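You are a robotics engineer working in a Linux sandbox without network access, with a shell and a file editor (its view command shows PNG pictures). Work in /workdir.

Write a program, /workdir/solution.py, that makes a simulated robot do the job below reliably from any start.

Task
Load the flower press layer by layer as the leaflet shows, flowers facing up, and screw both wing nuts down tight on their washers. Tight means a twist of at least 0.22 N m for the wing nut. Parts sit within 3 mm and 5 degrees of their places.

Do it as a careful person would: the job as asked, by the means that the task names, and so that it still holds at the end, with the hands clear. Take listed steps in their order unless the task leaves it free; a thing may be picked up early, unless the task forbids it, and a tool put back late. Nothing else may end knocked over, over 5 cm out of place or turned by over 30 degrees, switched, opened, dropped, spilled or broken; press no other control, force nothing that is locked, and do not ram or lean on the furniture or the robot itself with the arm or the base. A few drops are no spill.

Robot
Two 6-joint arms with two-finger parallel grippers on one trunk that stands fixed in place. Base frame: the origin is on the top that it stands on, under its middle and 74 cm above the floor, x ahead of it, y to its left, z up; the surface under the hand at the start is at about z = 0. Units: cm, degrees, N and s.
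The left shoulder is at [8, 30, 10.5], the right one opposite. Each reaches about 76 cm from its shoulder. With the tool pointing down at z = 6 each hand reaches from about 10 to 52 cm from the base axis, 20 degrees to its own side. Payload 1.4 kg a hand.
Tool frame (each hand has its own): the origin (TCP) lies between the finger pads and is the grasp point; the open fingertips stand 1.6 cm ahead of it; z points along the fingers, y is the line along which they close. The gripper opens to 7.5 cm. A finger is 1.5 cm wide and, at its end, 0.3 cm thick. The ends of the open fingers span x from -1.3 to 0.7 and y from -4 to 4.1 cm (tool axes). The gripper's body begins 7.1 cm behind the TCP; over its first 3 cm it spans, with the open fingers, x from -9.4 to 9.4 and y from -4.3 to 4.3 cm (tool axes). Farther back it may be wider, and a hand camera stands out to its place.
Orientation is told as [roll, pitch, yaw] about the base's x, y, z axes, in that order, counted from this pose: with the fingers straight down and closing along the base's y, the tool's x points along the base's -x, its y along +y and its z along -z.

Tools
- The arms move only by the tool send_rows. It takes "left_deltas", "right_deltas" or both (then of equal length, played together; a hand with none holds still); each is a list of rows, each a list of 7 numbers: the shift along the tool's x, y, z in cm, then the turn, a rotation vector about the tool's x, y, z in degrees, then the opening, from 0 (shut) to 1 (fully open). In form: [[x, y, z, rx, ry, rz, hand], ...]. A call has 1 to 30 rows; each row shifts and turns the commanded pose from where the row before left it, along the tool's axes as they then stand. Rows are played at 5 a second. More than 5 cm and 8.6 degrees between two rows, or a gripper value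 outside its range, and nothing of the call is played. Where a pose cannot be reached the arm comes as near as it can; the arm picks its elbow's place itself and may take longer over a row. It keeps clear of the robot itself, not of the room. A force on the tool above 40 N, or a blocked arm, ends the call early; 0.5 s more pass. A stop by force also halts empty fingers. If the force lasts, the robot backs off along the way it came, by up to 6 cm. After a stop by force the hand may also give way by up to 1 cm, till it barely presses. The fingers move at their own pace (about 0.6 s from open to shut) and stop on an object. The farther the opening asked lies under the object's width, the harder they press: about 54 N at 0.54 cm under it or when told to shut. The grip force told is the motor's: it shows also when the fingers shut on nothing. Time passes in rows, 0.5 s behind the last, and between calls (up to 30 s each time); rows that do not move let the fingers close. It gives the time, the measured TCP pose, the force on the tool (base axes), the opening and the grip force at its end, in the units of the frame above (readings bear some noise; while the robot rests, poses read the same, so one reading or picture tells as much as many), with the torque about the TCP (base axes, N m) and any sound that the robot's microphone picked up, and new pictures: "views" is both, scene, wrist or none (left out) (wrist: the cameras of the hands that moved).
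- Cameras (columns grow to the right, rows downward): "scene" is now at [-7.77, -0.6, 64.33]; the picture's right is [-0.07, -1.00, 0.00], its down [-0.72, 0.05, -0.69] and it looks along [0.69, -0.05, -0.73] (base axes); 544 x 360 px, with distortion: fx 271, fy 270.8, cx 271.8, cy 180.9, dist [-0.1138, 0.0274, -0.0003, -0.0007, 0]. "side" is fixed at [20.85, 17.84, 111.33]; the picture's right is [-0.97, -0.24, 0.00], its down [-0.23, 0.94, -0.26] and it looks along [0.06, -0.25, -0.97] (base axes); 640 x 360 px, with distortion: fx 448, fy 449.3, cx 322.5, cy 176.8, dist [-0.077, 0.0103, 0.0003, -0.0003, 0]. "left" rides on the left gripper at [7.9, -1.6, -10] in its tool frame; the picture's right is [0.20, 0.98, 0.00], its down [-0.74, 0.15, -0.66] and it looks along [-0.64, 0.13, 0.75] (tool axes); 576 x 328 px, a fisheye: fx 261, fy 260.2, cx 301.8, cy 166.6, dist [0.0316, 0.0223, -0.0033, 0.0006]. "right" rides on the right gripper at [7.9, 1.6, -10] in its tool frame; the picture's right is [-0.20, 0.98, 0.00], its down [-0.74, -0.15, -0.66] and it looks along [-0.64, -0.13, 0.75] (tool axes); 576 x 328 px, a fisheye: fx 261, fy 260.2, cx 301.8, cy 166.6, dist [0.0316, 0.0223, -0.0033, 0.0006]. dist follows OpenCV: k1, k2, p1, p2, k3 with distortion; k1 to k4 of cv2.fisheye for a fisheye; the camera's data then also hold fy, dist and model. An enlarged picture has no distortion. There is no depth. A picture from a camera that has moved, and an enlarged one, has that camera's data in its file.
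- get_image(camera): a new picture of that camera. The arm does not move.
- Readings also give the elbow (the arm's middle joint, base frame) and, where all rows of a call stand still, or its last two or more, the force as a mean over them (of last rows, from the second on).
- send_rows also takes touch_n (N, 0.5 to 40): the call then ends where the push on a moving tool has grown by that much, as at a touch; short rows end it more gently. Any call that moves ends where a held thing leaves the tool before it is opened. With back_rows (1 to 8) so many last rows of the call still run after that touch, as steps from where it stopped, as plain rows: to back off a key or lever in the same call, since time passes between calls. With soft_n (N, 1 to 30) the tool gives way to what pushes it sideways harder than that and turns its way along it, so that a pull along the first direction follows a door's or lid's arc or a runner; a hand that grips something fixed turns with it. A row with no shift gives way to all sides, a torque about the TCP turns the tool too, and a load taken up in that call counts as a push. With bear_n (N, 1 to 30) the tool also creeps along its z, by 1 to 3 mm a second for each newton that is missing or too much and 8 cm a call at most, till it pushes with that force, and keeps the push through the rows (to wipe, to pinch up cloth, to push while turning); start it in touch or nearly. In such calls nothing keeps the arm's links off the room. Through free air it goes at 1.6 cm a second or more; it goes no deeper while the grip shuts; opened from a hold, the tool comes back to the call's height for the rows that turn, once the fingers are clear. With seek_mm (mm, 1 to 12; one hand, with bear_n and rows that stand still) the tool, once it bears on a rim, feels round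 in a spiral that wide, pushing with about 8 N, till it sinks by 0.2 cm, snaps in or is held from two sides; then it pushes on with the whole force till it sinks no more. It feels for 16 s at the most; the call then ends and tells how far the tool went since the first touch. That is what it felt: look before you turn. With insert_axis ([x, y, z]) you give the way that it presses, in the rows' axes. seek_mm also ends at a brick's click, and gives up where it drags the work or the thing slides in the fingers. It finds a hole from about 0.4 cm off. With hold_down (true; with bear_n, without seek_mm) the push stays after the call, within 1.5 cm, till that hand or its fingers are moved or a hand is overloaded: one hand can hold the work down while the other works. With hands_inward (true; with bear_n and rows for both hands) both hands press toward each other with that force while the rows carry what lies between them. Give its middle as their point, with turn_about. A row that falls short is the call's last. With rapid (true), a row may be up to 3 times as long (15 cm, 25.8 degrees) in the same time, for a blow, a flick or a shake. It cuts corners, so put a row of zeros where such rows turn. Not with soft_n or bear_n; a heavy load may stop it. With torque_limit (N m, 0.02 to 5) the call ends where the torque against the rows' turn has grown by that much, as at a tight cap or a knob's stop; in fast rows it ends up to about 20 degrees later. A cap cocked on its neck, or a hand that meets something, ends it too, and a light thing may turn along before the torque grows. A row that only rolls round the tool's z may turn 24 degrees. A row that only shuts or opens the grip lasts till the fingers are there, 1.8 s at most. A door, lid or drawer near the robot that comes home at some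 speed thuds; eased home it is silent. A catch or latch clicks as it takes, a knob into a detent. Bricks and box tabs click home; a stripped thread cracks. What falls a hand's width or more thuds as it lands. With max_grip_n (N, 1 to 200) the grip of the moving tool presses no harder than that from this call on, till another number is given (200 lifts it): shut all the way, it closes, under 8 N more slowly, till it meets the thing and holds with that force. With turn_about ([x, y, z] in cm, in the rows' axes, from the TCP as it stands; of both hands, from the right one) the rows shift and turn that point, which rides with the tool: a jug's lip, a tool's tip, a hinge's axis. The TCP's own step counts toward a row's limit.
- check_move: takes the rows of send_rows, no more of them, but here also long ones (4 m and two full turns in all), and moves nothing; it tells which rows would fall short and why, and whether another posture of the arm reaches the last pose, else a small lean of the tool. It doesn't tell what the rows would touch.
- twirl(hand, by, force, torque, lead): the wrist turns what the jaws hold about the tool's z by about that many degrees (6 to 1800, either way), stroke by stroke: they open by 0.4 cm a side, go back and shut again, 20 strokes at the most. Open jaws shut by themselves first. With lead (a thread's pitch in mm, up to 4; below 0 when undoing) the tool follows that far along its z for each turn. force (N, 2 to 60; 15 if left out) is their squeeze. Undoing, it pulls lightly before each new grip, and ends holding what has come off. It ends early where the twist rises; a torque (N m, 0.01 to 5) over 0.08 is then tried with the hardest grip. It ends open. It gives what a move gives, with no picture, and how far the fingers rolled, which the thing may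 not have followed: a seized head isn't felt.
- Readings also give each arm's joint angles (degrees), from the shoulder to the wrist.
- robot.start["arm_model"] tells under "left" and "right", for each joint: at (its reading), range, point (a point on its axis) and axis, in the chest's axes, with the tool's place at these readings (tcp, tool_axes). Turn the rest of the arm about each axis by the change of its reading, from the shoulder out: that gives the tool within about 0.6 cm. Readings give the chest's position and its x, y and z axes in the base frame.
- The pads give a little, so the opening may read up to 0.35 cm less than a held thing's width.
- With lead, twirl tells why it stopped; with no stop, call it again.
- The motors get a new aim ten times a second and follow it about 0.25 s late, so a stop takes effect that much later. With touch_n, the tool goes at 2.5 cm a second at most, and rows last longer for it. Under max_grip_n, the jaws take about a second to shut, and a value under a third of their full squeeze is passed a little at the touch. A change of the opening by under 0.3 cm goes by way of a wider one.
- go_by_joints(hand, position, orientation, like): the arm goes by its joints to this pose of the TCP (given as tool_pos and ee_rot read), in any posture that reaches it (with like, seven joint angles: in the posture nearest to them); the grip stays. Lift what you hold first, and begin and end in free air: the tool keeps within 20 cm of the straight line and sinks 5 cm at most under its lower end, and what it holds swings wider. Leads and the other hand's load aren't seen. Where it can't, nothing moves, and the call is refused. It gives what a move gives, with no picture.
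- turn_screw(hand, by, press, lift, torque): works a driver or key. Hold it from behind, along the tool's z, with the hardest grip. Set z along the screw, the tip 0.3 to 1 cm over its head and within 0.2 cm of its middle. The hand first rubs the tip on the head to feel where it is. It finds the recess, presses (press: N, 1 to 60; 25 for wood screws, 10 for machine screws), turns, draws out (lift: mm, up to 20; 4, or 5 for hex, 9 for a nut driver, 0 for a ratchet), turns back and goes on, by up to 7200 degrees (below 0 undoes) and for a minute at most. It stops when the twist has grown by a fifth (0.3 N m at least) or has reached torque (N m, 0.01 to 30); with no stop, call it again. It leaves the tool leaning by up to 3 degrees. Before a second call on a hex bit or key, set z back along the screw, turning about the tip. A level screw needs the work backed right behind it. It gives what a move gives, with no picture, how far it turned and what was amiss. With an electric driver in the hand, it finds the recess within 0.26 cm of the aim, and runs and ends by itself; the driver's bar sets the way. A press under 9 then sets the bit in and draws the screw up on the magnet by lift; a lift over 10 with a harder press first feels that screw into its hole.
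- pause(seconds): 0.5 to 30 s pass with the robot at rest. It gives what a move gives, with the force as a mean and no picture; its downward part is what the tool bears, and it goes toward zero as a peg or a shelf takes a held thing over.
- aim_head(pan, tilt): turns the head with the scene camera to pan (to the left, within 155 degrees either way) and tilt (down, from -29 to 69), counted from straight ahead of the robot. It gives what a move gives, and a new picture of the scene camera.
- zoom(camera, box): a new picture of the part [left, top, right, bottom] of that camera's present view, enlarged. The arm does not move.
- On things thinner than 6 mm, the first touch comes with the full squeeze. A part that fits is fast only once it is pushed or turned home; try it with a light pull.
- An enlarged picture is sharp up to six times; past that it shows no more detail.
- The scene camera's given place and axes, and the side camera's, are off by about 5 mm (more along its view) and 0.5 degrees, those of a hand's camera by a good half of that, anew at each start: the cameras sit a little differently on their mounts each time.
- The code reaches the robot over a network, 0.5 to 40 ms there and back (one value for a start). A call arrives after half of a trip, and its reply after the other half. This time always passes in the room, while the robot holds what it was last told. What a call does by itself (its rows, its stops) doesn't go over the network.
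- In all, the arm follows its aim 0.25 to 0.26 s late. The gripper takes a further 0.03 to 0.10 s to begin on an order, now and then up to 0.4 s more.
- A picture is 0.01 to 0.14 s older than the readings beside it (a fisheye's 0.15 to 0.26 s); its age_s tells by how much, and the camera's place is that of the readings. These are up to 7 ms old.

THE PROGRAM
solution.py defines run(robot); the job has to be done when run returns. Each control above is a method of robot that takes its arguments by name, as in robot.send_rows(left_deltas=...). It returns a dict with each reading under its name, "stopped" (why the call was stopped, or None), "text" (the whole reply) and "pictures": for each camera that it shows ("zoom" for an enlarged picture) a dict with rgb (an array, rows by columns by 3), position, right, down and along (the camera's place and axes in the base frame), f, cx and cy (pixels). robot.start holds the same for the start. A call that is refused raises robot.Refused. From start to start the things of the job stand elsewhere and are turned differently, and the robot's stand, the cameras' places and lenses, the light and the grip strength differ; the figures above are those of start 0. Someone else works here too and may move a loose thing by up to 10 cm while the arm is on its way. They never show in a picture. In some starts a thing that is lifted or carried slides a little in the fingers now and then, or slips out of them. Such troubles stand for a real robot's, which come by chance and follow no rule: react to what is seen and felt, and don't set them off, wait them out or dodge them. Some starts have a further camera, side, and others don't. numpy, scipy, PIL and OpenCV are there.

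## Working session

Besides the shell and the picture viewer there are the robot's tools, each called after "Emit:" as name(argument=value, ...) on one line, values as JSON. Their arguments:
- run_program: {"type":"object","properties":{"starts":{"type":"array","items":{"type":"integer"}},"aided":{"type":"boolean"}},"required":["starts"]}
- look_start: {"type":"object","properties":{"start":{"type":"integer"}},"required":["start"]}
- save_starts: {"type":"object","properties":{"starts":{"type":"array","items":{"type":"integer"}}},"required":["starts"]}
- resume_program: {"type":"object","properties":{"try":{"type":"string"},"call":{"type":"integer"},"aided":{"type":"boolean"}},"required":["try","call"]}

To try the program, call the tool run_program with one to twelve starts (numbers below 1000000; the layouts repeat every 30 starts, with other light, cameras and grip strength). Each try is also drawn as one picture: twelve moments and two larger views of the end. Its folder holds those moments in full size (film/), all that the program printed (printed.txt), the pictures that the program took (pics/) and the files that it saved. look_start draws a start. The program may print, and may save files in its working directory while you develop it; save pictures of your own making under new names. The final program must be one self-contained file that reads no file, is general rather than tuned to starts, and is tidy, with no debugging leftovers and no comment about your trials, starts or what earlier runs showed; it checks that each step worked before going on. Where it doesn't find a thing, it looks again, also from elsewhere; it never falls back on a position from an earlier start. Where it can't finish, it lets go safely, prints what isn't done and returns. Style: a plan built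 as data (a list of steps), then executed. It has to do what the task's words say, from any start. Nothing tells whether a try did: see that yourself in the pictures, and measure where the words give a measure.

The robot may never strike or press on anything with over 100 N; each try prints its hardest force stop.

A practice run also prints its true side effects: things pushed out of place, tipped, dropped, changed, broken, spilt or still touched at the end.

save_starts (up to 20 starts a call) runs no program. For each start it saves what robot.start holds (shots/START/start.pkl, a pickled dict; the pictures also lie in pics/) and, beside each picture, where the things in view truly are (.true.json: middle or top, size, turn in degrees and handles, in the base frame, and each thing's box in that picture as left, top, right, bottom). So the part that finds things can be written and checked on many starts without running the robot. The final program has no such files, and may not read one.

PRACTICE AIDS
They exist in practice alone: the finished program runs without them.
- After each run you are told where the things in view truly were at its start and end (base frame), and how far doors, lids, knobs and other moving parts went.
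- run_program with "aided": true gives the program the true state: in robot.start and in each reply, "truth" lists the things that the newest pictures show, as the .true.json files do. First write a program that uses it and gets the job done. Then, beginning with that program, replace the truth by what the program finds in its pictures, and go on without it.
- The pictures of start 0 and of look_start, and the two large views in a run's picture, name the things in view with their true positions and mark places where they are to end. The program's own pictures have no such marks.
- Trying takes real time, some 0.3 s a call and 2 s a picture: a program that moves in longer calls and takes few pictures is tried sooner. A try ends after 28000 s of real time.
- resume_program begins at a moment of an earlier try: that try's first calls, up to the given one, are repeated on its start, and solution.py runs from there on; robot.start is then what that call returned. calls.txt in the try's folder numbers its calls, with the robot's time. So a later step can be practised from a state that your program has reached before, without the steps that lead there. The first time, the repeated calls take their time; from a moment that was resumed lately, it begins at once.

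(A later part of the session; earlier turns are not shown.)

```bash
cd /workdir; cat src/a_base.py src/b_shapes.py
```

```text
"""Loads the flower press as its leaflet shows and screws both wing nuts tight.

Lengths are in cm and angles in degrees. The working frame is the drawing board's: its origin is
on the table under the press, its y axis runs along the press. Poses are 4 x 4 matrices.
"""
import collections
import functools
import itertools

import cv2
import numpy as np
from scipy import ndimage, spatial

X, Y, Z = np.eye(3)
DOWN = np.diag([-1.0, 1.0, -1.0])


class Trouble(Exception):
    """A step did not work out."""


# ---------------------------------------------------------------- poses

def turn(vector):
    return cv2.Rodrigues(np.radians(np.asarray(vector, float)))[0]


def turn_of(matrix):
    sine = (matrix - matrix.T)[[2, 0, 1], [1, 2, 0]] / 2
    cosine = (np.trace(matrix) - 1) / 2
    if cosine < -0.9:
        return np.degrees(cv2.Rodrigues(np.ascontiguousarray(matrix))[0].ravel())
    size = np.linalg.norm(sine) + 1e-15
    return np.degrees(sine / size * np.arctan2(size, cosine))


def squared(matrix):
    u, _, v = np.linalg.svd(np.asarray(matrix, float))
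    return u @ v


def pose(place=(0, 0, 0), axes=np.eye(3)):
    result = np.eye(4)
    result[:3, :3], result[:3, 3] = axes, place
    return result


def inverse(p):
    return pose(-p[:3, :3].T @ p[:3, 3], p[:3, :3].T)


def carry(p, points):
    return np.asarray(points, float) @ p[:3, :3].T + p[:3, 3]


def nudged(p, step):
    """The pose shifted by step[:3] and turned about its own origin by step[3:]."""
    return pose(p[:3, 3] + step[:3], turn(step[3:6]) @ p[:3, :3])


def shifted(p, shift):
    return pose(p[:3, 3] + shift, p[:3, :3])


def step_to(target, start):
    return np.r_[target[:3, 3] - start[:3, 3], turn_of(target[:3, :3] @ start[:3, :3].T)]


def heading(vector):
    return np.degrees(np.arctan2(vector[1], vector[0]))


def slope(p):
    """The angle between the pose's z axis and the vertical."""
    return np.degrees(np.arccos(np.clip(p[2, 2], -1, 1)))


def wrapped(angle, period=360):
    return (angle + period / 2) % period - period / 2


def length(vector):
    return np.linalg.norm(vector, axis=-1)


def unit(vector):
    return vector / (length(vector)[..., None] + 1e-12)


def grid(*spans):
    """All combinations of values, each span given as (reach, step) or as 0."""
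    values = [np.arange(-round(s[0] / s[1]), round(s[0] / s[1]) + 1) * s[1] if s else [0.0] for s in spans]
    return np.array(list(itertools.product(*values)))


class Frame:
    """A pose relative to a parent frame, or to the board."""

    def __init__(self, local, parent=None):
        self.local, self.parent = local, parent

    @property
    def world(self):
        return self.local if self.parent is None else self.parent.world @ self.local

    @property
    def place(self):
        return self.world[:3, 3]

    def attach(self, parent):
        self.local = self.world if parent is None else inverse(parent.world) @ self.world
        self.parent = parent


# ---------------------------------------------------------------- shapes of the things

def line(start, end, spacing=0.3, trim=0.12):
    """Points along an edge, and the step from each to the next."""
    start, end = np.array(start, float), np.array(end, float)
    span = length(end - start)
    count = max(1, int(span / spacing))
    margin = min(0.5, max(trim / span, 0.5 / count))
    return start + np.linspace(margin, 1 - margin, count)[:, None] * (end - start), np.tile((end - start) / count, (count, 1))


def ring(middle, radius, count=20):
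    angle = np.arange(count) * 2 * np.pi / count
    out = np.c_[np.cos(angle), np.sin(angle), 0 * angle]
    return middle + radius * out, np.cross(Z, out) * radius * 2 * np.pi / count


def joined(pieces):
    return tuple(np.concatenate(column) for column in zip(*pieces))


def box(one, other):
    return np.array(list(itertools.product(*zip(one, other))), float)


def post(x, y, radius, foot, top, sides=16):
    return np.vstack([ring(np.array([x, y, z]), radius, sides)[0] for z in (foot, top)])


class Shape:
    """Convex solids, each given by its corners, and the level rims (x, y, z, radius) of holes."""

    def __init__(self, solids, rims=(), spacing=0.3):
        self.solids, self.corners = solids, np.vstack(solids)
        self.rims = [ring(np.array(rim[:3]), rim[3], 20) for rim in rims]
        planes, edges = [], []
        for solid in solids:
            hull = spatial.ConvexHull(solid)
            planes.append(np.unique(hull.equations.round(6), axis=0))
            for i, j in np.argwhere(hull.neighbors > np.arange(len(hull.neighbors))[:, None]):
                faces = hull.equations[[i, hull.neighbors[i, j]]]
                cosine = faces[0, :3] @ faces[1, :3]
                if cosine < 0.9999:
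                    ends = solid[np.delete(hull.simplices[i], j)]
                    points, steps = line(*ends, min(spacing, max(0.12, length(ends[1] - ends[0]) / 20)), 0.4 * spacing)
                    edges.append((points, steps, np.tile(faces, (len(points), 1, 1)), np.full(len(points), cosine < 0.5)))
        self.points, self.steps, self.faces, self.sharp = joined(edges)
        self.planes, self.firsts = np.vstack(planes), np.cumsum([0] + [len(p) for p in planes[:-1]])
        self.middle = (self.corners.min(0) + self.corners.max(0)) / 2
        self.radius = length(self.corners - self.middle).max()

    def outline(self, eye):
        facing = (self.faces @ np.r_[eye, 1] > 0).sum(1)
        shown = (facing == 1) | ((facing == 2) & self.sharp)
        return joined([(self.points[shown], self.steps[shown])] + self.rims)

    def cast(self, points, ends):
        """At what share of its way to an end each line from a point last leaves a solid; 0 if it meets none."""
        here = points @ self.planes[:, :3].T + self.planes[:, 3] + 0.02
        rise = (ends - points) @ self.planes[:, :3].T + 1e-9
        enter = np.maximum.reduceat(np.where(rise < 0, -here / rise, 0), self.firsts, 1)
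        leave = np.minimum.reduceat(np.where(rise > 0, -here / rise, 1), self.firsts, 1)
        return np.where(leave > np.maximum(enter, 0), leave, 0).max(1)

    def hides(self, points, eye):
        hidden = length(np.cross(unit(points - eye), self.middle - eye)) < self.radius
        if hidden.any():
            hidden[hidden] = self.cast(points[hidden], eye) > 0
        return hidden

    def clearance(self, points):
        """About how far each point lies outside the solids."""
        return np.maximum.reduceat(points @ self.planes[:, :3].T + self.planes[:, 3], self.firsts, 1).min(1)


class Thing(Frame):
    def __init__(self, kind, shape, local, parent=None):
        super().__init__(local, parent)
        self.kind, self.shape = kind, shape

    @property
    def middle(self):
        return carry(self.world, self.shape.middle)


def heights(points, things):
    """The height of the highest surface at each point's x and y."""
    feet, tops = points * [1, 1, 0], np.zeros(len(points))
    for thing in things:
        into = inverse(thing.world)
        tops = np.maximum(tops, 20 * thing.shape.cast(carry(into, feet), carry(into, feet + 20 * Z)))
    return np.where(tops > 0, tops + 0.02, 0)


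BOARD_TOP, RAIL_TOP, BASE_TOP, BOLT_TOP, PEG_TOP = 1.8, 2.6, 3.8, 8.5, 2.7
BOARD_BOX = np.array([[-19.49, -37.93, 0], [13.4, 37.93, BOARD_TOP]])
HALF_WIDTH, HALF_LENGTH, BOLT_Y = 2.6, 8.8, 7.3
WASHER_RADIUS, BOSS_RADIUS, BOSS_HEIGHT, WING_SPAN = 1.095, 0.75, 1.01, 4.0
WING = [(0.6, 0.2), (1.205, 0.42), (1.99, 1.305), (1.95, 1.84), (1.855, 2.045), (1.665, 2.155), (1.195, 2.125),
        (1.065, 2.01), (0.61, 1.015)]
WING_TIPS, WING_GRIP, PITCH = np.array([[0, -1.97, 1.57], [0, 1.97, 1.57]]), 0.87, 0.1
BOSS_SIDES, BOSS_ENDS = np.array([[-BOSS_RADIUS, 0, 0.65], [BOSS_RADIUS, 0, 0.65]]), np.array([[0, 0, 0], [0, 0, 1.6]])
THICKNESS = {"card": 0.4, "yellow sheet": 0.4, "blue sheet": 0.4, "blotter": 0.4, "plate": 1.2, "washer": 0.3}


def board_shape():
    slab = box(*BOARD_BOX)
    slab[::2, :2] -= 0.17 * np.sign(slab[::2, :2])
    solids = [slab]
    for s in (-1, 1):
        solids += [post(-11, 9 * s, 0.27, BOARD_TOP, PEG_TOP - 0.07), post(-11, 3 * s, 0.55, BOARD_TOP, PEG_TOP)]
        solids += [box((2.68 * s, -7.48, BOARD_TOP), (3.48 * s, 7.48, 2.7)),
                   box((-1.56, 8.88 * s, BOARD_TOP), (1.56, 9.68 * s, 2.7))]
        solids += [box((-18.3, y - 0.38, BOARD_TOP), (12.4 if s > 0 else 4.1, y + 0.38, RAIL_TOP)) for y in (20.3 * s, 30.7 * s)]
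    return Shape(solids)


def press_shape():
    return Shape([box((-HALF_WIDTH, -HALF_LENGTH, BOARD_TOP), (HALF_WIDTH, HALF_LENGTH, BASE_TOP))]
                 + [np.vstack([post(0, y, 0.285, BASE_TOP, BOLT_TOP - 0.2), post(0, y, 0.18, BASE_TOP, BOLT_TOP)]) for y in (-BOLT_Y, BOLT_Y)])


@functools.cache
def part_shape(kind):
    """A part's origin is the middle of its underside; a nut's wings stand along its y axis."""
    if kind == "nut":
        wings = [np.array([(x, s * y, z) for y, z in WING for x in (-0.16, 0.16)]) for s in (-1, 1)]
        return Shape([post(0, 0, BOSS_RADIUS, 0, BOSS_HEIGHT, 32)] + wings, [(0, 0, z, 0.33) for z in (0, BOSS_HEIGHT)], 0.12)
    top = THICKNESS[kind]
    if kind == "washer":
        return Shape([post(0, 0, WASHER_RADIUS, 0, top, 40)], [(0, 0, top, 0.35)], 0.12)
    return Shape([box((-HALF_WIDTH, -HALF_LENGTH, 0), (HALF_WIDTH, HALF_LENGTH, top))],
                 [(0, y, top, 0.4) for y in (-BOLT_Y, BOLT_Y)])


class Fingers:
    """The silhouette of the fingers in the tool's axes, as the hand's camera sees it."""
    TIP = 1.55

    def __init__(self, gap):
        self.gap = gap

    def outline(self, eye):
        pieces = []
        for s in (-1, 1):
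            tip, knee, root, front, back, heel = self.placed(s, [
                (0.62, 0.26, 1.48), (0.68, 0.71, -1.29), (0.69, 2.3, -5.1),
                (0.62, 0, 1.48), (-0.7, 0, 1.48), (-4.36, 0.13, -3)])
            pieces += [line(tip, knee, 0.15, 0.3), line(knee, root, 0.2, 0.4), line(tip, front, 0.08, 0.09),
                       line(front, back, 0.2, 0.25), line(back, heel, 0.25, 0.5)]
        return joined(pieces)

    def placed(self, side, points):
        return (np.array(points, float) + [0, self.gap / 2, 0]) * [1, side, 1]

    def hulls(self):
        levels = [(self.TIP, -0.7, 0.28), (-1.3, -3.0, 0.72), (-5.8, -6.6, 2.65), (-7.1, -7.6, 2.7)]
        slices = [box((back, 0, z), (0.7, thick, z))[::2] for z, back, thick in levels]
        body = [box((-9.4, y, -10), (1.0, y + 3.5, -6.9)) for y in (-7, -3.5, 0, 3.5)]
        return [self.placed(s, np.vstack(pair)) for s in (-1, 1) for pair in zip(slices, slices[1:])] + body


@functools.cache
def hand_shape(gap=None):
    """The hand with its camera; given no gap, without the fingers."""
    return Shape(Fingers(gap or 0).hulls()[4 * (gap is None):] + [box((0, -3.5, -15), (9.6, 3.5, -8))])


def gap_between(one, other):
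    """About how far two things are from touching."""
    into = inverse(other.world) @ one.world
    least = 3.0
    for points, shape in ((carry(into, one.shape.points), other.shape), (carry(inverse(into), other.shape.points), one.shape)):
        points = points[np.all((points > shape.corners.min(0) - least) & (points < shape.corners.max(0) + least), 1)]
        least = min(least, shape.clearance(points).min(initial=least))
    return least
```

```bash
cd /workdir; cat src/c_vision.py src/d_kin.py
```

```text
# ---------------------------------------------------------------- pictures and model fitting

def camera_pose(picture):
    axes = np.array([picture["right"], picture["down"], picture["along"]], float).T
    return pose(picture["position"], squared(axes))


class View:
    """A picture, the frame of its camera, and a mask of what the robot hides in it."""

    def __init__(self, picture, frame):
        self.frame = frame
        self.image = picture["rgb"].astype(np.float32)
        self.size = np.array(self.image.shape[1::-1])
        self.focal = np.array([picture["f"], picture.get("fy", picture["f"])])
        self.centre = np.array([picture["cx"], picture["cy"]])
        self.model, self.dist = picture.get("model"), picture.get("dist")
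        self.mask = np.zeros(self.image.shape[:2], np.uint8)
        self.maps = {}
        self.board_colour = np.array([190.0, 168.0, 138.0])

    def project(self, points):
        """Pixels of points that are given in the camera's axes."""
        k, side = self.dist, points[..., :2]
        if self.model == "fisheye":
            radius = length(side) + 1e-9
            angle = np.minimum(np.arctan2(radius, points[..., 2]), 1.7)
            a = angle * angle
            flat = side * (angle * (1 + a * (k[0] + a * (k[1] + a * (k[2] + a * k[3])))) / radius)[..., None]
        else:
            flat = side / np.maximum(points[..., 2:], 0.1)
            if k is not None:
                x, y = flat[..., 0], flat[..., 1]
                a = np.minimum(x * x + y * y, 4)
                gain = 1 + a * (k[0] + a * (k[1] + a * k[4]))
                flat = np.stack([x * gain + 2 * k[2] * x * y + k[3] * (a + 2 * x * x),
                                 y * gain + 2 * k[3] * x * y + k[2] * (a + 2 * y * y)], -1)
        return flat * self.focal + self.centre

    def pixels(self, points, frame=None):
        to_camera = inverse(self.frame.world)
        return self.project(carry(to_camera if frame is None else to_camera @ frame.world, points))

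    def sample(self, pixels, image=None):
        image = self.image if image is None else image
        where = np.clip(pixels, -1, 4000).reshape(len(pixels), -1, 2).astype(np.float32)
        values = cv2.remap(image, where, None, cv2.INTER_LINEAR, borderMode=cv2.BORDER_REPLICATE)
        return values.reshape(*pixels.shape[:-1], -1)

    def tones(self, colours):
        """Logarithms of green, of red over green and of blue over green, all against the board's."""
        red, green, blue = np.moveaxis(np.log((colours + 3) / (self.board_colour + 3)), -1, 0)
        return np.stack([green, red - green, blue - green], -1)

    def shows(self, pixels):
        inside = np.all((pixels > 3) & (pixels < self.size - 4), -1)
        at = np.clip(pixels, 0, self.size - 1).astype(int)
        return inside & (self.mask[at[..., 1], at[..., 0]] == 0)

    def hide(self, points, frame=None, margin=2):
        """Masks the convex hull of the points."""
        hull = cv2.convexHull(np.clip(self.pixels(points, frame), -9000, 9000).astype(np.int32))
        cv2.fillConvexPoly(self.mask, hull, 1)
        cv2.polylines(self.mask, [hull], True, 1, 2 * margin)

    def edge_maps(self, blur):
        """Capped edge strength across each of eight directions."""
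        if blur not in self.maps:
            smooth = cv2.GaussianBlur(self.image, (0, 0), 1.0)
            gx, gy = cv2.Sobel(smooth, -1, 1, 0) / 8, cv2.Sobel(smooth, -1, 0, 1) / 8
            xx, xy, yy = (gx * gx).sum(2), (gx * gy).sum(2), (gy * gy).sum(2)
            maps = []
            for a in np.arange(8) * np.pi / 8:
                c, s = np.float32(np.cos(a)), np.float32(np.sin(a))
                across = np.sqrt(np.abs(c * c * xx + 2 * c * s * xy + s * s * yy))
                along = np.sqrt(np.abs(s * s * xx - 2 * c * s * xy + c * c * yy))
                strength = np.clip((across - along) / 12, 0, 1)
                strength[self.mask > 0] = 0.1
                maps.append(cv2.GaussianBlur(strength, (0, 0), blur))
            self.maps[blur] = np.array(maps)
        return self.maps[blur]


class Trace:
    """The stretches of a thing's outline that a view should show."""

    def __init__(self, view, thing, others):
        self.view, self.thing = view, thing
        eye = view.frame.place
        points, steps = thing.shape.outline(carry(inverse(thing.world), eye))
        at = view.pixels(points, thing)
        seen = view.shows(at)
        for other in others:
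            if seen.any():
                into = inverse(other.world)
                seen[seen] = ~other.shape.hides(carry(into @ thing.world, points[seen]), carry(into, eye))
        self.points, self.at = points[seen], at[seen]
        self.lengthwise = np.abs(unit(steps[seen])[:, 1]) > 0.9
        along = (view.pixels(self.points + 0.05 * steps[seen], thing) - self.at) * 20
        self.weight = np.minimum(length(along) / 3, 1)
        self.along = unit(along)
        self.normal = self.along[:, ::-1] * [-1, 1]

    def snap(self, reach):
        """Finds, across the outline, the clearest edge within so many pixels."""
        offsets = np.arange(-reach - 3, reach + 3.01, 0.5)
        lines = (self.at[:, None, None] + offsets[:, None, None] * self.normal[:, None, None]
                 + np.array([-1.0, 0, 1.0])[:, None] * self.along[:, None, None])
        profile = self.view.sample(lines).mean(2)
        strength = length(ndimage.gaussian_filter1d(profile, 1.6, axis=1, order=1)) * 2
        peak = np.zeros(strength.shape, bool)
        peak[:, 1:-1] = (strength[:, 1:-1] >= strength[:, :-2]) & (strength[:, 1:-1] > strength[:, 2:])
        worth = peak * np.sqrt(strength) * np.exp(-0.5 * (offsets / reach) ** 2) * (np.abs(offsets) <= reach)
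        best, row = np.clip(worth.argmax(1), 1, len(offsets) - 2), np.arange(len(self.at))
        before, top, after = (strength[row, best + i] for i in (-1, 0, 1))
        offset = offsets[best] + 0.5 * np.clip(0.5 * (before - after) / (before - 2 * top + after - 1e-9), -1, 1)
        self.edge = self.at + offset[:, None] * self.normal
        self.trust = self.weight * np.clip(top / 3 - 1, 0, 1) * (np.abs(offset) <= reach) * self.view.shows(self.edge)

    def misses(self):
        return ((self.view.pixels(self.points, self.thing) - self.edge) * self.normal).sum(1)


def traces_of(views, things, others):
    traces = [Trace(view, thing, others) for view in views for thing in things]
    return [trace for trace in traces if len(trace.points) > 2]


def search(views, things, frame, steps, others=(), blur=1.5):
    """Moves the frame by that one of the steps which lays the outlines best on edges."""
    traces, start = traces_of(views, things, others), frame.local
    scores = np.zeros(len(steps))
    for trace in traces:
        stride = max(1, len(trace.points) * len(steps) // 400000, int(0.7 / trace.weight.mean()))
        trace.points, trace.weight = trace.points[::stride], trace.weight[::stride] * stride
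        trace.bin = np.round(np.arctan2(*trace.normal[::stride].T[::-1]) / (np.pi / 8)).astype(int) % 8
    candidates = [nudged(start, step) for step in steps]
    placed = {}
    for used in {t.thing for t in traces} | {t.view.frame for t in traces}:
        worlds = []
        for frame.local in candidates if depends(used, frame) else [start]:
            worlds.append(used.world)
        placed[used] = np.array(worlds)
    for trace in traces:
        into = np.linalg.inv(placed[trace.view.frame]) @ placed[trace.thing]
        at = trace.view.project(trace.points @ into[:, :3, :3].transpose(0, 2, 1) + into[:, None, :3, 3])
        at = np.clip(np.rint(at), 0, trace.view.size - 1).astype(int)
        scores += trace.view.edge_maps(blur)[trace.bin, at[..., 1], at[..., 0]] @ trace.weight
    frame.local = candidates[int(scores.argmax())] if traces else start
    return scores.max() / (sum(trace.weight.sum() for trace in traces) + 1e-9)


def depends(frame, ancestor):
    return frame is not None and (frame is ancestor or depends(frame.parent, ancestor))


def fit(views, things, free, others=(), reaches=(6, 4, 3, 2, 2), expected=None):
    """Adjusts the free frames, {frame: spreads}, until the outlines lie on edges.

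    Returns each thing's agreement with the views.
    """
    expected = {frame: frame.local for frame in free} | (expected or {})
    spread = np.concatenate([np.asarray(s, float) for s in free.values()]) + 1e-4
    traces = []
    for reach in reaches:
        traces = traces_of(views, things, others)
        if not traces:
            break
        for trace in traces:
            trace.snap(reach)
        misses = [trace.misses() for trace in traces]
        columns = []
        for frame in free:
            start = frame.local
            moved = [depends(t.thing, frame) != depends(t.view.frame, frame) for t in traces]
            for axis in np.eye(6):
                frame.local = nudged(start, 1e-3 * axis)
                columns.append(np.concatenate([(t.misses() - miss) * 1e3 if moves else 0 * miss
                                               for t, miss, moves in zip(traces, misses, moved)]))
            frame.local = start
        jacobian, miss = np.array(columns).T, np.concatenate(misses)
        trust = np.concatenate([trace.trust for trace in traces])
        off = np.concatenate([step_to(frame.local, expected[frame]) for frame in free])
        step = np.zeros(len(off))
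        for scale in reach * np.array([0.6, 0.45, 0.3, 0.25, 0.25]):
            weight = trust / (1 + ((miss + jacobian @ step) / scale) ** 2) / (1 + scale ** 2)
            normal = jacobian.T @ (jacobian * weight[:, None]) + np.diag(spread ** -2)
            step = -np.linalg.solve(normal, jacobian.T @ (weight * miss) + off / spread ** 2)
        for frame, part in zip(free, step.reshape(-1, 6)):
            frame.local = nudged(frame.local, part)
    return {thing: agreement([trace for trace in traces if trace.thing is thing]) for thing in things}


def agreement(traces):
    """The share of an outline that lies on edges, lengthwise or crosswise if that is less, and how much of it shows."""
    if not traces:
        return 0.0, 0.0
    met, shown, lengthwise = joined([(t.trust * (np.abs(t.misses()) < 1.2), t.weight, t.lengthwise) for t in traces])
    shares = [met[group].sum() / shown[group].sum() for group in (lengthwise, ~lengthwise) if shown[group].sum() > 12]
    return min(shares, default=0.0), shown.sum()

# ---------------------------------------------------------------- arms

JOINTS = [0, 1, 3, 4, 5, 6]


def read_pose(reply, side):
    roll, pitch, yaw = reply[side + "_ee_rot"]
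    return pose(reply[side + "_tool_pos"], turn(Z * yaw) @ turn(Y * pitch) @ turn(X * roll) @ DOWN)


class Chain:
    """The arm's kinematics in the robot's base frame."""

    def __init__(self, model, chest):
        self.home, self.limits = np.array(model["at"])[JOINTS], np.array(model["range"])[JOINTS]
        self.points, self.axes = np.array(model["point"])[JOINTS] + chest, unit(np.array(model["axis"])[JOINTS])
        self.tool = pose(np.array(model["tcp"]) + chest, squared(np.array(model["tool_axes"]).T))

    def links(self, angles):
        """The tool's pose, and a point on each joint's axis with that axis."""
        rotation, shift, points, axes = np.eye(3), np.zeros(3), [], []
        for axis, point, angle in zip(self.axes, self.points, angles - self.home):
            points.append(rotation @ point + shift)
            axes.append(rotation @ axis)
            rotation = rotation @ turn(axis * angle)
            shift = points[-1] - rotation @ point
        return pose(shift, rotation) @ self.tool, np.array(points), np.array(axes)

    def forward(self, angles):
        return self.links(angles)[0]

    def jacobian(self, angles):
        tool, points, axes = self.links(angles)
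        return tool, np.vstack([np.radians(np.cross(axes, tool[:3, 3] - points)).T, axes.T])

    def solve(self, target, angles):
        """Joint angles near the given ones that reach the pose, limits aside; None if there are none."""
        for _ in range(30):
            tool, jacobian = self.jacobian(angles)
            miss = step_to(target, tool)
            if np.abs(miss).max() < 1e-3:
                return angles
            step = np.linalg.solve(jacobian.T @ jacobian + 1e-4 * np.eye(6), jacobian.T @ miss)
            angles = angles + step * min(1, 25 / np.abs(step).max())
        return None

    def guess(self, target):
        """A posture with the elbow up that faces the pose and is rolled like it."""
        wrist = carry(target, [-4.5, 0, -16]) - self.points[0]
        angles = np.array([heading(wrist) * np.sign(self.axes[0, 2]), 25, 85, 65, 90, 0])
        tool, _, axes = self.links(angles)
        angles[5] = wrapped(heading(target[:3, 1]) - heading(tool[:3, 1])) * np.sign(axes[5, 2])
        return angles

    def room(self, angles):
        """The least distance of a joint from its limit."""
        return np.minimum(angles - self.limits[:, 0], self.limits[:, 1] - angles).min()


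class Calibration:
    """Learns from the hand camera's fixes how far the true joint angles lie from those read."""
    PLAY = np.array([0.25, 0.03, 0.03, 0.06, 0.12, 0.1])

    def __init__(self):
        self.angles, self.ways, self.errors, self.gains = (np.zeros((0, 6)) for _ in range(4))

    def likeness(self, angles, way):
        apart = ((angles - self.angles) * [1, 1, 1, 1, 1, 0.4]) ** 2
        smooth = 9 + 0.5 * np.exp(-apart.sum(1) / 5000) + 0.03 * np.exp(-apart.sum(1) / 300)
        return smooth[:, None] + (0.5 * self.PLAY) ** 2 * way * self.ways

    def add(self, angles, way, true_angles):
        self.angles, self.ways = np.vstack([self.angles, angles]), np.vstack([self.ways, way])
        self.errors = np.vstack([self.errors, true_angles - angles + self.PLAY * way])
        likeness = np.array([self.likeness(a, w) for a, w in zip(self.angles, self.ways)])
        noise = 0.01 * np.eye(len(self.angles))
        self.gains = np.array([np.linalg.solve(likeness[..., j] + noise, self.errors[:, j]) for j in range(6)]).T

    def offset(self, angles, way):
        return (self.likeness(angles, way) * self.gains).sum(0) - self.PLAY * way


class Arm:
    """Moves one hand through poses on the board, making up for its joints' friction and play."""
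    LAG = np.array([[-0.5, -1.6, -0.7, -1.0, -0.75, -0.65], [0.45, 1.05, 0.55, 0.7, 0.6, 0.6]])
    RUN_UP = np.array([0.8, 0.7, 0.7, 0.7, 1.2, 1.2])
    MARGIN = 2.5

    def __init__(self, robot, side, base):
        self.robot, self.side, self.base = robot, side, base
        self.sign = 1 if side == "left" else -1
        self.chain = Chain(robot.start["arm_model"][side], np.array(robot.start["chest position"]))
        self.calibration = Calibration()
        self.lag, self.way, self.slip = self.LAG.copy(), np.zeros(6), np.zeros(6)
        self.tool = Frame(pose())
        mount = inverse(read_pose(robot.start, side)) @ camera_pose(robot.start["pictures"][side])
        self.camera = Frame(mount, self.tool)
        self.first_view = View(robot.start["pictures"][side], self.camera)
        self.opening, self.in_step = 1.0, False
        self.take(robot.start)
        self.aim, self.commanded = self.angles, read_pose(robot.start, side)

    def take(self, reply):
        self.reply, self.gap = reply, reply[self.side + "_finger_gap"]
        rounded = np.array(reply[self.side + "_joint angles"])[JOINTS]
        angles = self.chain.solve(read_pose(reply, self.side), rounded)
        self.angles = rounded if angles is None else angles
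        self.tool.local = self.base.world @ self.chain.forward(self.true_angles())

    @property
    def shoulder(self):
        return carry(self.base.world, self.chain.points[0])

    def bearing(self, point):
        return heading(point - self.shoulder)

    def true_angles(self):
        return self.angles + self.calibration.offset(self.angles, self.way) + self.slip

    def fix(self, seen, learn):
        """Takes the tool's pose as the camera has measured it."""
        angles = self.chain.solve(inverse(self.base.world) @ seen, self.true_angles())
        if angles is not None:
            if learn:
                self.calibration.add(self.angles, self.way, angles)
            self.slip = angles - self.angles - self.calibration.offset(self.angles, self.way)
        self.tool.local = seen

    def angles_for(self, target):
        """True joint angles for a pose of the tool with the elbow up, limits aside; None if there are none."""
        target = inverse(self.base.world) @ target
        angles = self.chain.solve(target, self.chain.guess(target))
        return None if angles is None else np.r_[angles[:5], wrapped(angles[5])]

    def room_at(self, target):
        """How many degrees the joints have to spare at this pose; negative if it is out of reach."""
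        angles = self.angles_for(target)
        if angles is None:
            return -99.0
        return min(self.chain.room(angles - self.calibration.offset(angles, 0)), angles[2] - 25) - self.MARGIN

    def nearest_angles(self, target, near=None):
        """Angles that bring the tool to the pose's place, leaning it where a joint is at its limit."""
        if near is None and (near := self.angles_for(target)) is None:
            near = self.true_angles()
        target = inverse(self.base.world) @ target
        limits = self.chain.limits + self.calibration.offset(near, 0)[:, None] + [self.MARGIN, -self.MARGIN]
        limits[2, 0] = 15
        angles, weight = near, np.array([1, 1, 1, 0.02, 0.02, 0.02])
        for _ in range(12):
            tool, jacobian = self.chain.jacobian(angles)
            jacobian, miss = jacobian * weight[:, None], step_to(target, tool) * weight
            step = np.linalg.lstsq(jacobian, miss, rcond=None)[0]
            stuck = (angles + step < limits[:, 0]) | (angles + step > limits[:, 1])
            if stuck.any():
                step = np.clip(angles + step, *limits.T) - angles
                step[~stuck] += np.linalg.lstsq(jacobian[:, ~stuck], miss - jacobian @ step, rcond=None)[0]
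            angles = np.clip(angles + step * min(1, 10 / (np.abs(step).max() + 1e-9)), *limits.T)
            if np.abs(step).max() < 1e-3:
                break
        if length(self.chain.forward(angles)[:3, 3] - target[:3, 3]) > 1:
            raise Trouble(f"the {self.side} arm cannot reach far enough")
        return angles

    def path(self, targets, pace):
        """True joint angles along straight lines through the poses, about `pace` cm apart."""
        path, start, angles = [], self.tool.local, self.true_angles()
        for target in targets:
            first, last = angles, self.nearest_angles(target)
            shift = target[:3, 3] - start[:3, 3]
            swing = max(np.abs(last - first)[[0, 5]].max(), length(step_to(target, start)[3:]))
            count = int(np.ceil(max(length(shift) / pace, swing / min(7, 5 * pace), 1e-6)))
            shares = np.arange(1, count + 1) / count
            if count > 2:
                shares = np.r_[0.4 / count, shares[:-1], 1 - 0.3 / count, 1]
            for share in shares:
                axes = (self.base.world @ self.chain.forward(first + (last - first) * share))[:3, :3]
                angles = self.nearest_angles(pose(start[:3, 3] + shift * share, axes), angles)
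                path.append(angles)
            start = target
        return path

    def move(self, *targets, pace=2.0, **options):
        return self.follow(self.path(targets, pace), **options)

    def follow(self, path, free=True, wait=4, **options):
        """Plays true joint angles. In free air, the friction that shows at the end is remembered."""
        far, aims = self.true_angles(), []
        way, start_way = self.way.copy(), self.way.copy()
        moved = np.zeros(6, bool)
        self.slip = self.slip * np.exp(-length(path[-1] - far) ** 2 / 600)
        for angles in path:
            back = ((angles - far) * way <= 0) & (np.abs(angles - far) > 0.08)
            way = np.where(back, np.sign(angles - far), way)
            ahead = (angles - far) * way > 0
            far, moved = np.where(ahead, angles, far), moved | ahead
            wanted = far - self.slip - self.calibration.offset(far - self.calibration.offset(far, way), way)
            lag = np.where(way > 0, self.lag[1], np.where(way < 0, self.lag[0], 0))
            aims.append(np.clip(wanted + lag * np.where(way == start_way, 1, 0.9), *(self.chain.limits.T + [[0.3], [-0.3]])))
        self.way = way
        reply = self.send(aims + aims[-1:] * wait, **options)
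        if free and np.abs(self.aim - self.angles).max() > 3.5:
            self.lose_step()
        elif free and not reply["stopped"]:
            for j in np.nonzero(moved)[0]:
                row = int(way[j] > 0)
                mean = (self.lag[row, j] + self.aim[j] - self.angles[j]) / 2
                self.lag[row, j] = np.clip(mean, self.LAG[row, j] - 0.8, self.LAG[row, j] + 0.8)
        return reply

    def send(self, aims, **options):
        rows = []
        for aim in aims:
            whole = inverse(self.commanded) @ self.chain.forward(aim)
            count = int(np.ceil(max(length(whole[:3, 3]) / 4.5, length(turn_of(whole[:3, :3])) / 8.2, 1e-6)))
            for i in range(1, count + 1):
                reached = self.chain.forward(self.aim + (aim - self.aim) * i / count)
                row = inverse(self.commanded) @ reached
                rows.append([*map(float, row[:3, 3]), *map(float, turn_of(row[:3, :3])), self.opening])
                self.commanded = reached
            self.aim = aim
        for first in range(0, len(rows), 30):
            self.take(self.robot.send_rows(**{self.side + "_deltas": rows[first:first + 30]}, **options))
            if self.reply["stopped"]:
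                self.lose_step()
                break
        return self.reply

    def lose_step(self):
        """After a stop the command is only known to lie near the reading."""
        self.aim, self.commanded, self.in_step = self.angles, self.chain.forward(self.angles), False

    def regain_step(self):
        """Makes the commanded pose known again. To be called in free air."""
        if self.in_step:
            return
        aim = np.clip(self.angles, *(self.chain.limits.T + [[0.5], [-0.5]]))
        target = self.chain.forward(aim)
        axes = target[:3, :3] @ DOWN
        angles = np.degrees([np.arctan2(axes[2, 1], axes[2, 2]), -np.arcsin(axes[2, 0]), np.arctan2(axes[1, 0], axes[0, 0])])
        try:
            self.take(self.robot.go_by_joints(hand=self.side, position=target[:3, 3].tolist(), orientation=angles.tolist(),
                                              like=np.insert(aim, 2, 0).tolist()))
        except self.robot.Refused:
            return
        self.aim, self.commanded, self.in_step = aim, target, True

    def may_go(self, targets):
        """Asks the robot whether its own body is in the way through the poses."""
        try:
            path = self.path(targets, 6)
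        except Trouble:
            return False
        path = [path[round(i)] for i in np.linspace(0, len(path) - 1, min(len(path), 30))]
        poses = [self.commanded] + [self.chain.forward(a - self.calibration.offset(a, 0)) for a in path]
        rows = [[*map(float, step[:3, 3]), *map(float, turn_of(step[:3, :3])), self.opening]
                for step in (inverse(a) @ b for a, b in zip(poses, poses[1:]))]
        return "would meet" not in self.robot.check_move(**{self.side + "_deltas": rows})["text"]

    def approach(self, target, within):
        """Comes down on a pose until the readings put the tool there. Joints stick in short moves, so each takes a run-up."""
        for _ in range(5):
            goal = self.nearest_angles(target)
            rise = self.nearest_angles(shifted(target, Z), goal) - goal
            back = 1.5 * rise + np.where(rise < -0.05, -1, 1) * self.RUN_UP
            self.follow([goal + back * share for share in (1, 1, 1, 0.5, 0)])
            miss = step_to(self.base.world @ self.chain.forward(goal), self.tool.local)
            if length(miss * [1, 1, 0.3, 0.05, 0.05, 0.1]) < within or not self.in_step:
                return

    def ease(self):
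        """Takes the twist off the last joint."""
        self.send([np.r_[self.aim[:5], self.angles[5]]] * 3)

    def grip(self, gap, force=None):
        """Opens or shuts the fingers to a gap in cm."""
        self.opening = float(np.clip(gap / 7.5, 0, 1))
        self.send([self.aim] * 3, **({} if force is None else {"max_grip_n": force}))

    def view(self, picture=None):
        """A new picture of the hand's camera, with the hand itself masked."""
        view = View(picture or self.robot.get_image(camera=self.side)["pictures"][self.side], self.camera)
        for hull in Fingers(self.gap).hulls():
            view.hide(hull, self.tool, max(2, int(view.focal[0] / 130)))
        return view

    def close_view(self, point, half):
        """An enlarged picture of the hand's camera around a point."""
        edges = np.clip(self.first_view.pixels(point), half, self.first_view.size - half) + [[-half], [half]]
        return self.view(self.robot.zoom(camera=self.side, box=edges.ravel().astype(int).tolist())["pictures"]["zoom"])

    def hulls(self):
        """Convex lumps, as points on the board, that together enclose the arm."""
        _, joints, _ = self.chain.links(self.true_angles())
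        joints = list(carry(self.base.world, joints[[0, 1, 2, 3]])) + [carry(self.tool.local, [-4.5, 0, z]) for z in (-18, -11)]
        ball = 4.6 * unit(grid((1, 1), (1, 1), (1, 1)))
        lumps = [np.vstack([a + ball, b + ball]) for a, b in zip(joints, joints[1:])]
        return lumps + [carry(self.tool.local, hull) for hull in hand_shape(round(self.gap, 1)).solids]

    def find_mount(self):
        """Measures where the camera sits on the hand from how it sees the open fingers."""
        view, fingers = self.first_view, Thing("fingers", Fingers(self.gap), pose(), self.tool)
        expected = {self.camera: self.camera.local}
        search([view], [fingers], self.camera, grid((0.9, 0.1), (0.7, 0.1), 0, 0, 0, 0))
        return fit([view], [fingers], {self.camera: [0.3] * 3 + [0.2] * 3}, reaches=(6, 5, 4, 3, 2, 2), expected=expected)[fingers][0]
```

```bash
cd /workdir; cat src/e_find.py
```

```text
# ---------------------------------------------------------------- finding things by their colour

TONES = {"board": (0, 0, 0), "table": (-0.08, -0.09, 0.17), "press": (-0.01, 0.12, -0.16), "card": (-0.34, 0.17, -0.24),
         "yellow sheet": (0.26, -0.1, -0.16), "blue sheet": (0.08, -0.25, 0.31), "blotter": (0.25, -0.1, 0.17),
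         "plate": (-0.61, 0.21, -0.06), "washer": (0.1, -0.08, 0.16)}


class TopView:
    """The views' tones as seen from straight above, if everything lay at the height of `middle`."""

    def __init__(self, views, middle, half, scale):
        xs, ys = (np.arange(-h, h, 1 / scale) for h in half)
        self.points, self.scale = middle + np.stack(np.meshgrid(xs, ys, 0, indexing="ij"), -1)[:, :, 0], scale
        self.tones, self.seen_by = np.zeros(self.points.shape), np.full(self.points.shape[:2], -1)
        for index, view in enumerate(views):
            at = view.pixels(self.points)
            new = view.shows(at) & (self.seen_by < 0)
            self.tones[new], self.seen_by[new] = view.tones(view.sample(at))[new], index

    def likeness(self, kind, rivals):
        odds = {name: np.exp(-0.5 * length((self.tones - TONES[name]) / [0.15, 0.06, 0.07]) ** 2) for name in {kind, *rivals}}
        return np.where(self.seen_by < 0, 0.25, odds[kind] / (sum(odds.values()) + 0.002))

    def match(self, likeness, outside, reach, yaws):
        """The score and pose at which a figure best covers the likeness, with a rim that does not.

        outside(x, y) tells how far outside the figure a point lies.
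        """
        steps = np.arange(-int(reach * self.scale), int(reach * self.scale) + 1) / self.scale
        x, y = np.meshgrid(steps, steps, indexing="ij")
        best = (-1, None)
        for yaw in yaws:
            c, s = np.cos(np.radians(yaw)), np.sin(np.radians(yaw))
            distance = outside(c * x + s * y, c * y - s * x)
            inside, rim = distance < 0, (distance > 0) & (distance < 0.5 + 0.07 * reach)
            scores = cv2.filter2D(likeness.astype(np.float32), -1, inside / inside.sum() - 0.7 * rim / rim.sum(),
                                  borderType=cv2.BORDER_CONSTANT)
            at = np.unravel_index(scores.argmax(), scores.shape)
            if scores[at] > best[0]:
                best = (scores[at], pose(self.points[at], turn(Z * yaw)))
        return best

    def covered(self, where, outside):
        local = carry(inverse(where), self.points)
        return outside(local[..., 0], local[..., 1]) < 0.5


def outside_strip(x, y):
    return np.maximum(np.abs(x) - HALF_WIDTH, np.abs(y) - HALF_LENGTH)


def outside_washer(x, y):
    return np.hypot(x, y) - WASHER_RADIUS


def outside_board(x, y):
    low, high = BOARD_BOX
    return np.maximum.reduce([low[0] - x, x - high[0], low[1] - y, y - high[1]])


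def underside(part):
    """Points of a part that may bear on what it lies on."""
    if part.kind == "nut":
        return part.shape.points[::3]
    spots = grid((HALF_WIDTH, 0.25), (HALF_LENGTH, 0.25), 0)
    return spots[(outside_washer if part.kind == "washer" else outside_strip)(spots[:, 0], spots[:, 1]) < 0]


def afloat(part, shift, supports):
    """How high a part, if shifted, is above what is under it; a bolt through a hole does not count."""
    points = carry(part.world, underside(part)) + shift
    return np.sort(points[:, 2] - heights(points, supports))[0 if part.kind == "nut" else 10]


def come_to_rest(part, eye, supports):
    """Slides a part along the line of sight until it lies on something."""
    ray = (part.middle - eye) / (part.middle - eye)[2]
    for z in np.arange(min(9.0, eye[2] - 4), -1.5, -0.3):
        rise = z - part.place[2]
        if (gap := afloat(part, ray * rise, supports)) < 0.15:
            part.local = shifted(part.local, ray * (rise - gap))
            return


def pin_down(views, part, others, spreads, enough=0.72):
    """Fits a part to the views, searching around its pose if need be. Returns the share of its outline on edges."""
    start, fine = part.local, (5, 4, 3, 2, 2)
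    quality = fit(views, [part], {part: spreads}, others, fine)[part][0]
    if quality < enough:
        first, part.local = part.local, start
        blur = max(view.focal[0] / length(view.frame.place - part.place) for view in views) * 0.05 + 1
        strip = part.shape.radius > 5
        shifts = grid((0.6, 0.15), (1.8, 0.15), (0.9, 0.15), 0, 0, 0) if strip else grid(*[(0.8, 0.1)] * 3, 0, 0, 0)
        turns = grid(0, 0, 0, (14, 1), (8, 2), (4, 1)) if strip else grid(0, 0, 0, (24, 4), (24, 4), 0)
        for size in (1, 0.5):
            for steps in (shifts, turns):
                search(views, [part], part, size * steps @ np.kron(np.eye(2), part.local[:3, :3].T), others, blur)
        second = fit(views, [part], {part: [0.4] * 3 + [5] * 3}, others, (8, 6) + fine)[part][0]
        if second > quality + 0.08:
            return second
        part.local = first
    return quality


def find_flat_parts(views, kind, count, supports, area):
    """Up to so many strips or washers."""
    washer = kind == "washer"
    top = TopView(views, *area, 7 if washer else 3)
    likeness = top.likeness(kind, [name for name in TONES if name != "washer"])
    outside, reach, yaws = (outside_washer, 2, [0]) if washer else (outside_strip, 10.5, np.arange(-90, 90, 5))
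    found = []
    for _ in range(count + 3):
        score, where = top.match(likeness, outside, reach, yaws)
        if score < 0.2 or len(found) == count:
            break
        covered = top.covered(where, outside)
        likeness[covered] = 0
        part = Thing(kind, part_shape(kind), where)
        eye = views[top.seen_by[covered].max()].frame.place
        part.local = shifted(where, -Z * THICKNESS[kind])
        come_to_rest(part, eye, supports)
        search(views, [part], part, grid((0.5, 0.1), (0.5, 0.1), 0, 0, 0, 0 if washer else (3, 1)), supports + [part], 1)
        if pin_down(views, part, supports + [part], [0.3, 0.3, 0, 0, 0, 2]) > 0.5:
            come_to_rest(part, eye, supports)
            found.append(part)
    return found


def is_brass(tones):
    green, red, blue = np.moveaxis(tones, -1, 0)
    return (blue < np.minimum(-0.45, -2.2 * red)) & (red > -0.15) & (green > -2)


def find_nuts(views, count, supports, area):
    """Rough places of up to so many nuts."""
    top = TopView(views, *area, 6)
    patches = is_brass(top.tones)
    labels, number = ndimage.label(ndimage.binary_dilation(patches, iterations=3))
    sizes = ndimage.sum(patches, labels, np.arange(1, number + 1)) / top.scale ** 2
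    found = []
    for index in [i for i in np.argsort(-sizes) if 0.3 < sizes[i] < 16][:count]:
        patch = patches & (labels == index + 1)
        nut = Thing("nut", part_shape("nut"), pose(top.points[patch].mean(0) - Z))
        come_to_rest(nut, views[top.seen_by[patch].max()].frame.place, supports)
        found.append(nut)
    return found


class Silhouette:
    """The brass in a view around a point, to compare poses of a nut with."""
    SIZE = 96

    def __init__(self, view, point):
        self.view, self.into = view, inverse(view.frame.world)
        self.scale = self.SIZE / 8 * length(point - view.frame.place) / view.focal[0]
        self.corner = view.pixels(point) - self.SIZE / 2 / self.scale
        at = self.corner + np.stack(np.meshgrid(*[np.arange(self.SIZE)] * 2), -1) / self.scale
        self.shown = view.shows(at)
        self.brass = is_brass(view.tones(view.sample(at, cv2.GaussianBlur(view.image, (0, 0), 0.8)))) & self.shown
        labels, number = ndimage.label(ndimage.binary_dilation(self.brass, iterations=4))
        self.brass &= labels == np.bincount(labels[self.brass], minlength=1).argmax()

    def drawn(self, where):
        image = np.zeros((self.SIZE, self.SIZE), np.uint8)
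        for solid in part_shape("nut").solids:
            at = (self.view.project(carry(self.into @ where, solid)) - self.corner) * self.scale
            cv2.fillConvexPoly(image, cv2.convexHull((at * 8).astype(np.int32)), 1, shift=3)
        return (image > 0) & self.shown

    def centred(self, where):
        """The pose, shifted so that its picture is centred on the brass and about as large."""
        drawn = self.drawn(where)
        if not drawn.any() or not self.brass.any():
            return where
        down, right = (np.argwhere(self.brass).mean(0) - np.argwhere(drawn).mean(0)) * 8 / self.SIZE
        where = shifted(where, self.into[:3, :3].T @ [right, down, 0])
        ray = carry(where, part_shape("nut").middle) - self.view.frame.place
        model, seen = (cv2.contourArea(cv2.convexHull(np.argwhere(mask).astype(np.int32))) + 1 for mask in (drawn, self.brass))
        return shifted(where, unit(ray) * np.clip(length(ray) * (np.sqrt(0.92 * model / seen) - 1), -2.5, 2.5))


def match_nut(views, nut, others, any_way):
    """Finds a nut's pose from its silhouettes and then its edges. Returns the overlap and the share on edges."""
    shapes = [Silhouette(view, nut.middle) for view in views]

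    def overlap(where):
        pairs = [(shape.drawn(where), shape.brass) for shape in shapes]
        return sum((a & b).sum() for a, b in pairs) / (sum((a | b).sum() for a, b in pairs) + 1)

    def about_middle(axes):
        return pose(nut.middle - axes @ nut.shape.middle, axes)

    def climbed(where):
        score = overlap(where)
        for size in (1, 1, 1, 0.5, 0.5, 0.25):
            for step in np.vstack([np.eye(6), -np.eye(6)]) * ([0.2] * 3 + [7] * 3) * size:
                trial = nudged(where @ pose(nut.shape.middle), step) @ pose(-nut.shape.middle)
                if (better := overlap(trial)) > score:
                    score, where = better, trial
        return where

    guesses = [nut.world] + ([] if nut.parent else [shapes[0].centred(nut.world)])
    if any_way:
        turns = [turn(Z * yaw) for yaw in range(0, 180, 15)]
        turns += [turn(Z * yaw) @ turn(Y * tilt) @ turn(Z * spin) for tilt in (35, 65, 90, 116, 150, 180)
                  for yaw in range(0, 360, 20) for spin in (0, -35, 35, 90)]
        guesses += [shapes[0].centred(about_middle(axes)) for axes in turns]
    results, parent = [], nut.parent
    for where in sorted(guesses, key=overlap, reverse=True)[:6]:
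        nut.local, nut.parent = climbed(where), None
        quality = fit(views, [nut], {nut: [0.3] * 3 + [6] * 3}, others, (10, 8, 6, 4, 3, 2))[nut][0]
        results.append((overlap(nut.local), quality, nut.local))
    score, quality, nut.local = max(results, key=lambda result: result[0] + result[1])
    nut.attach(parent)
    return score, quality
```

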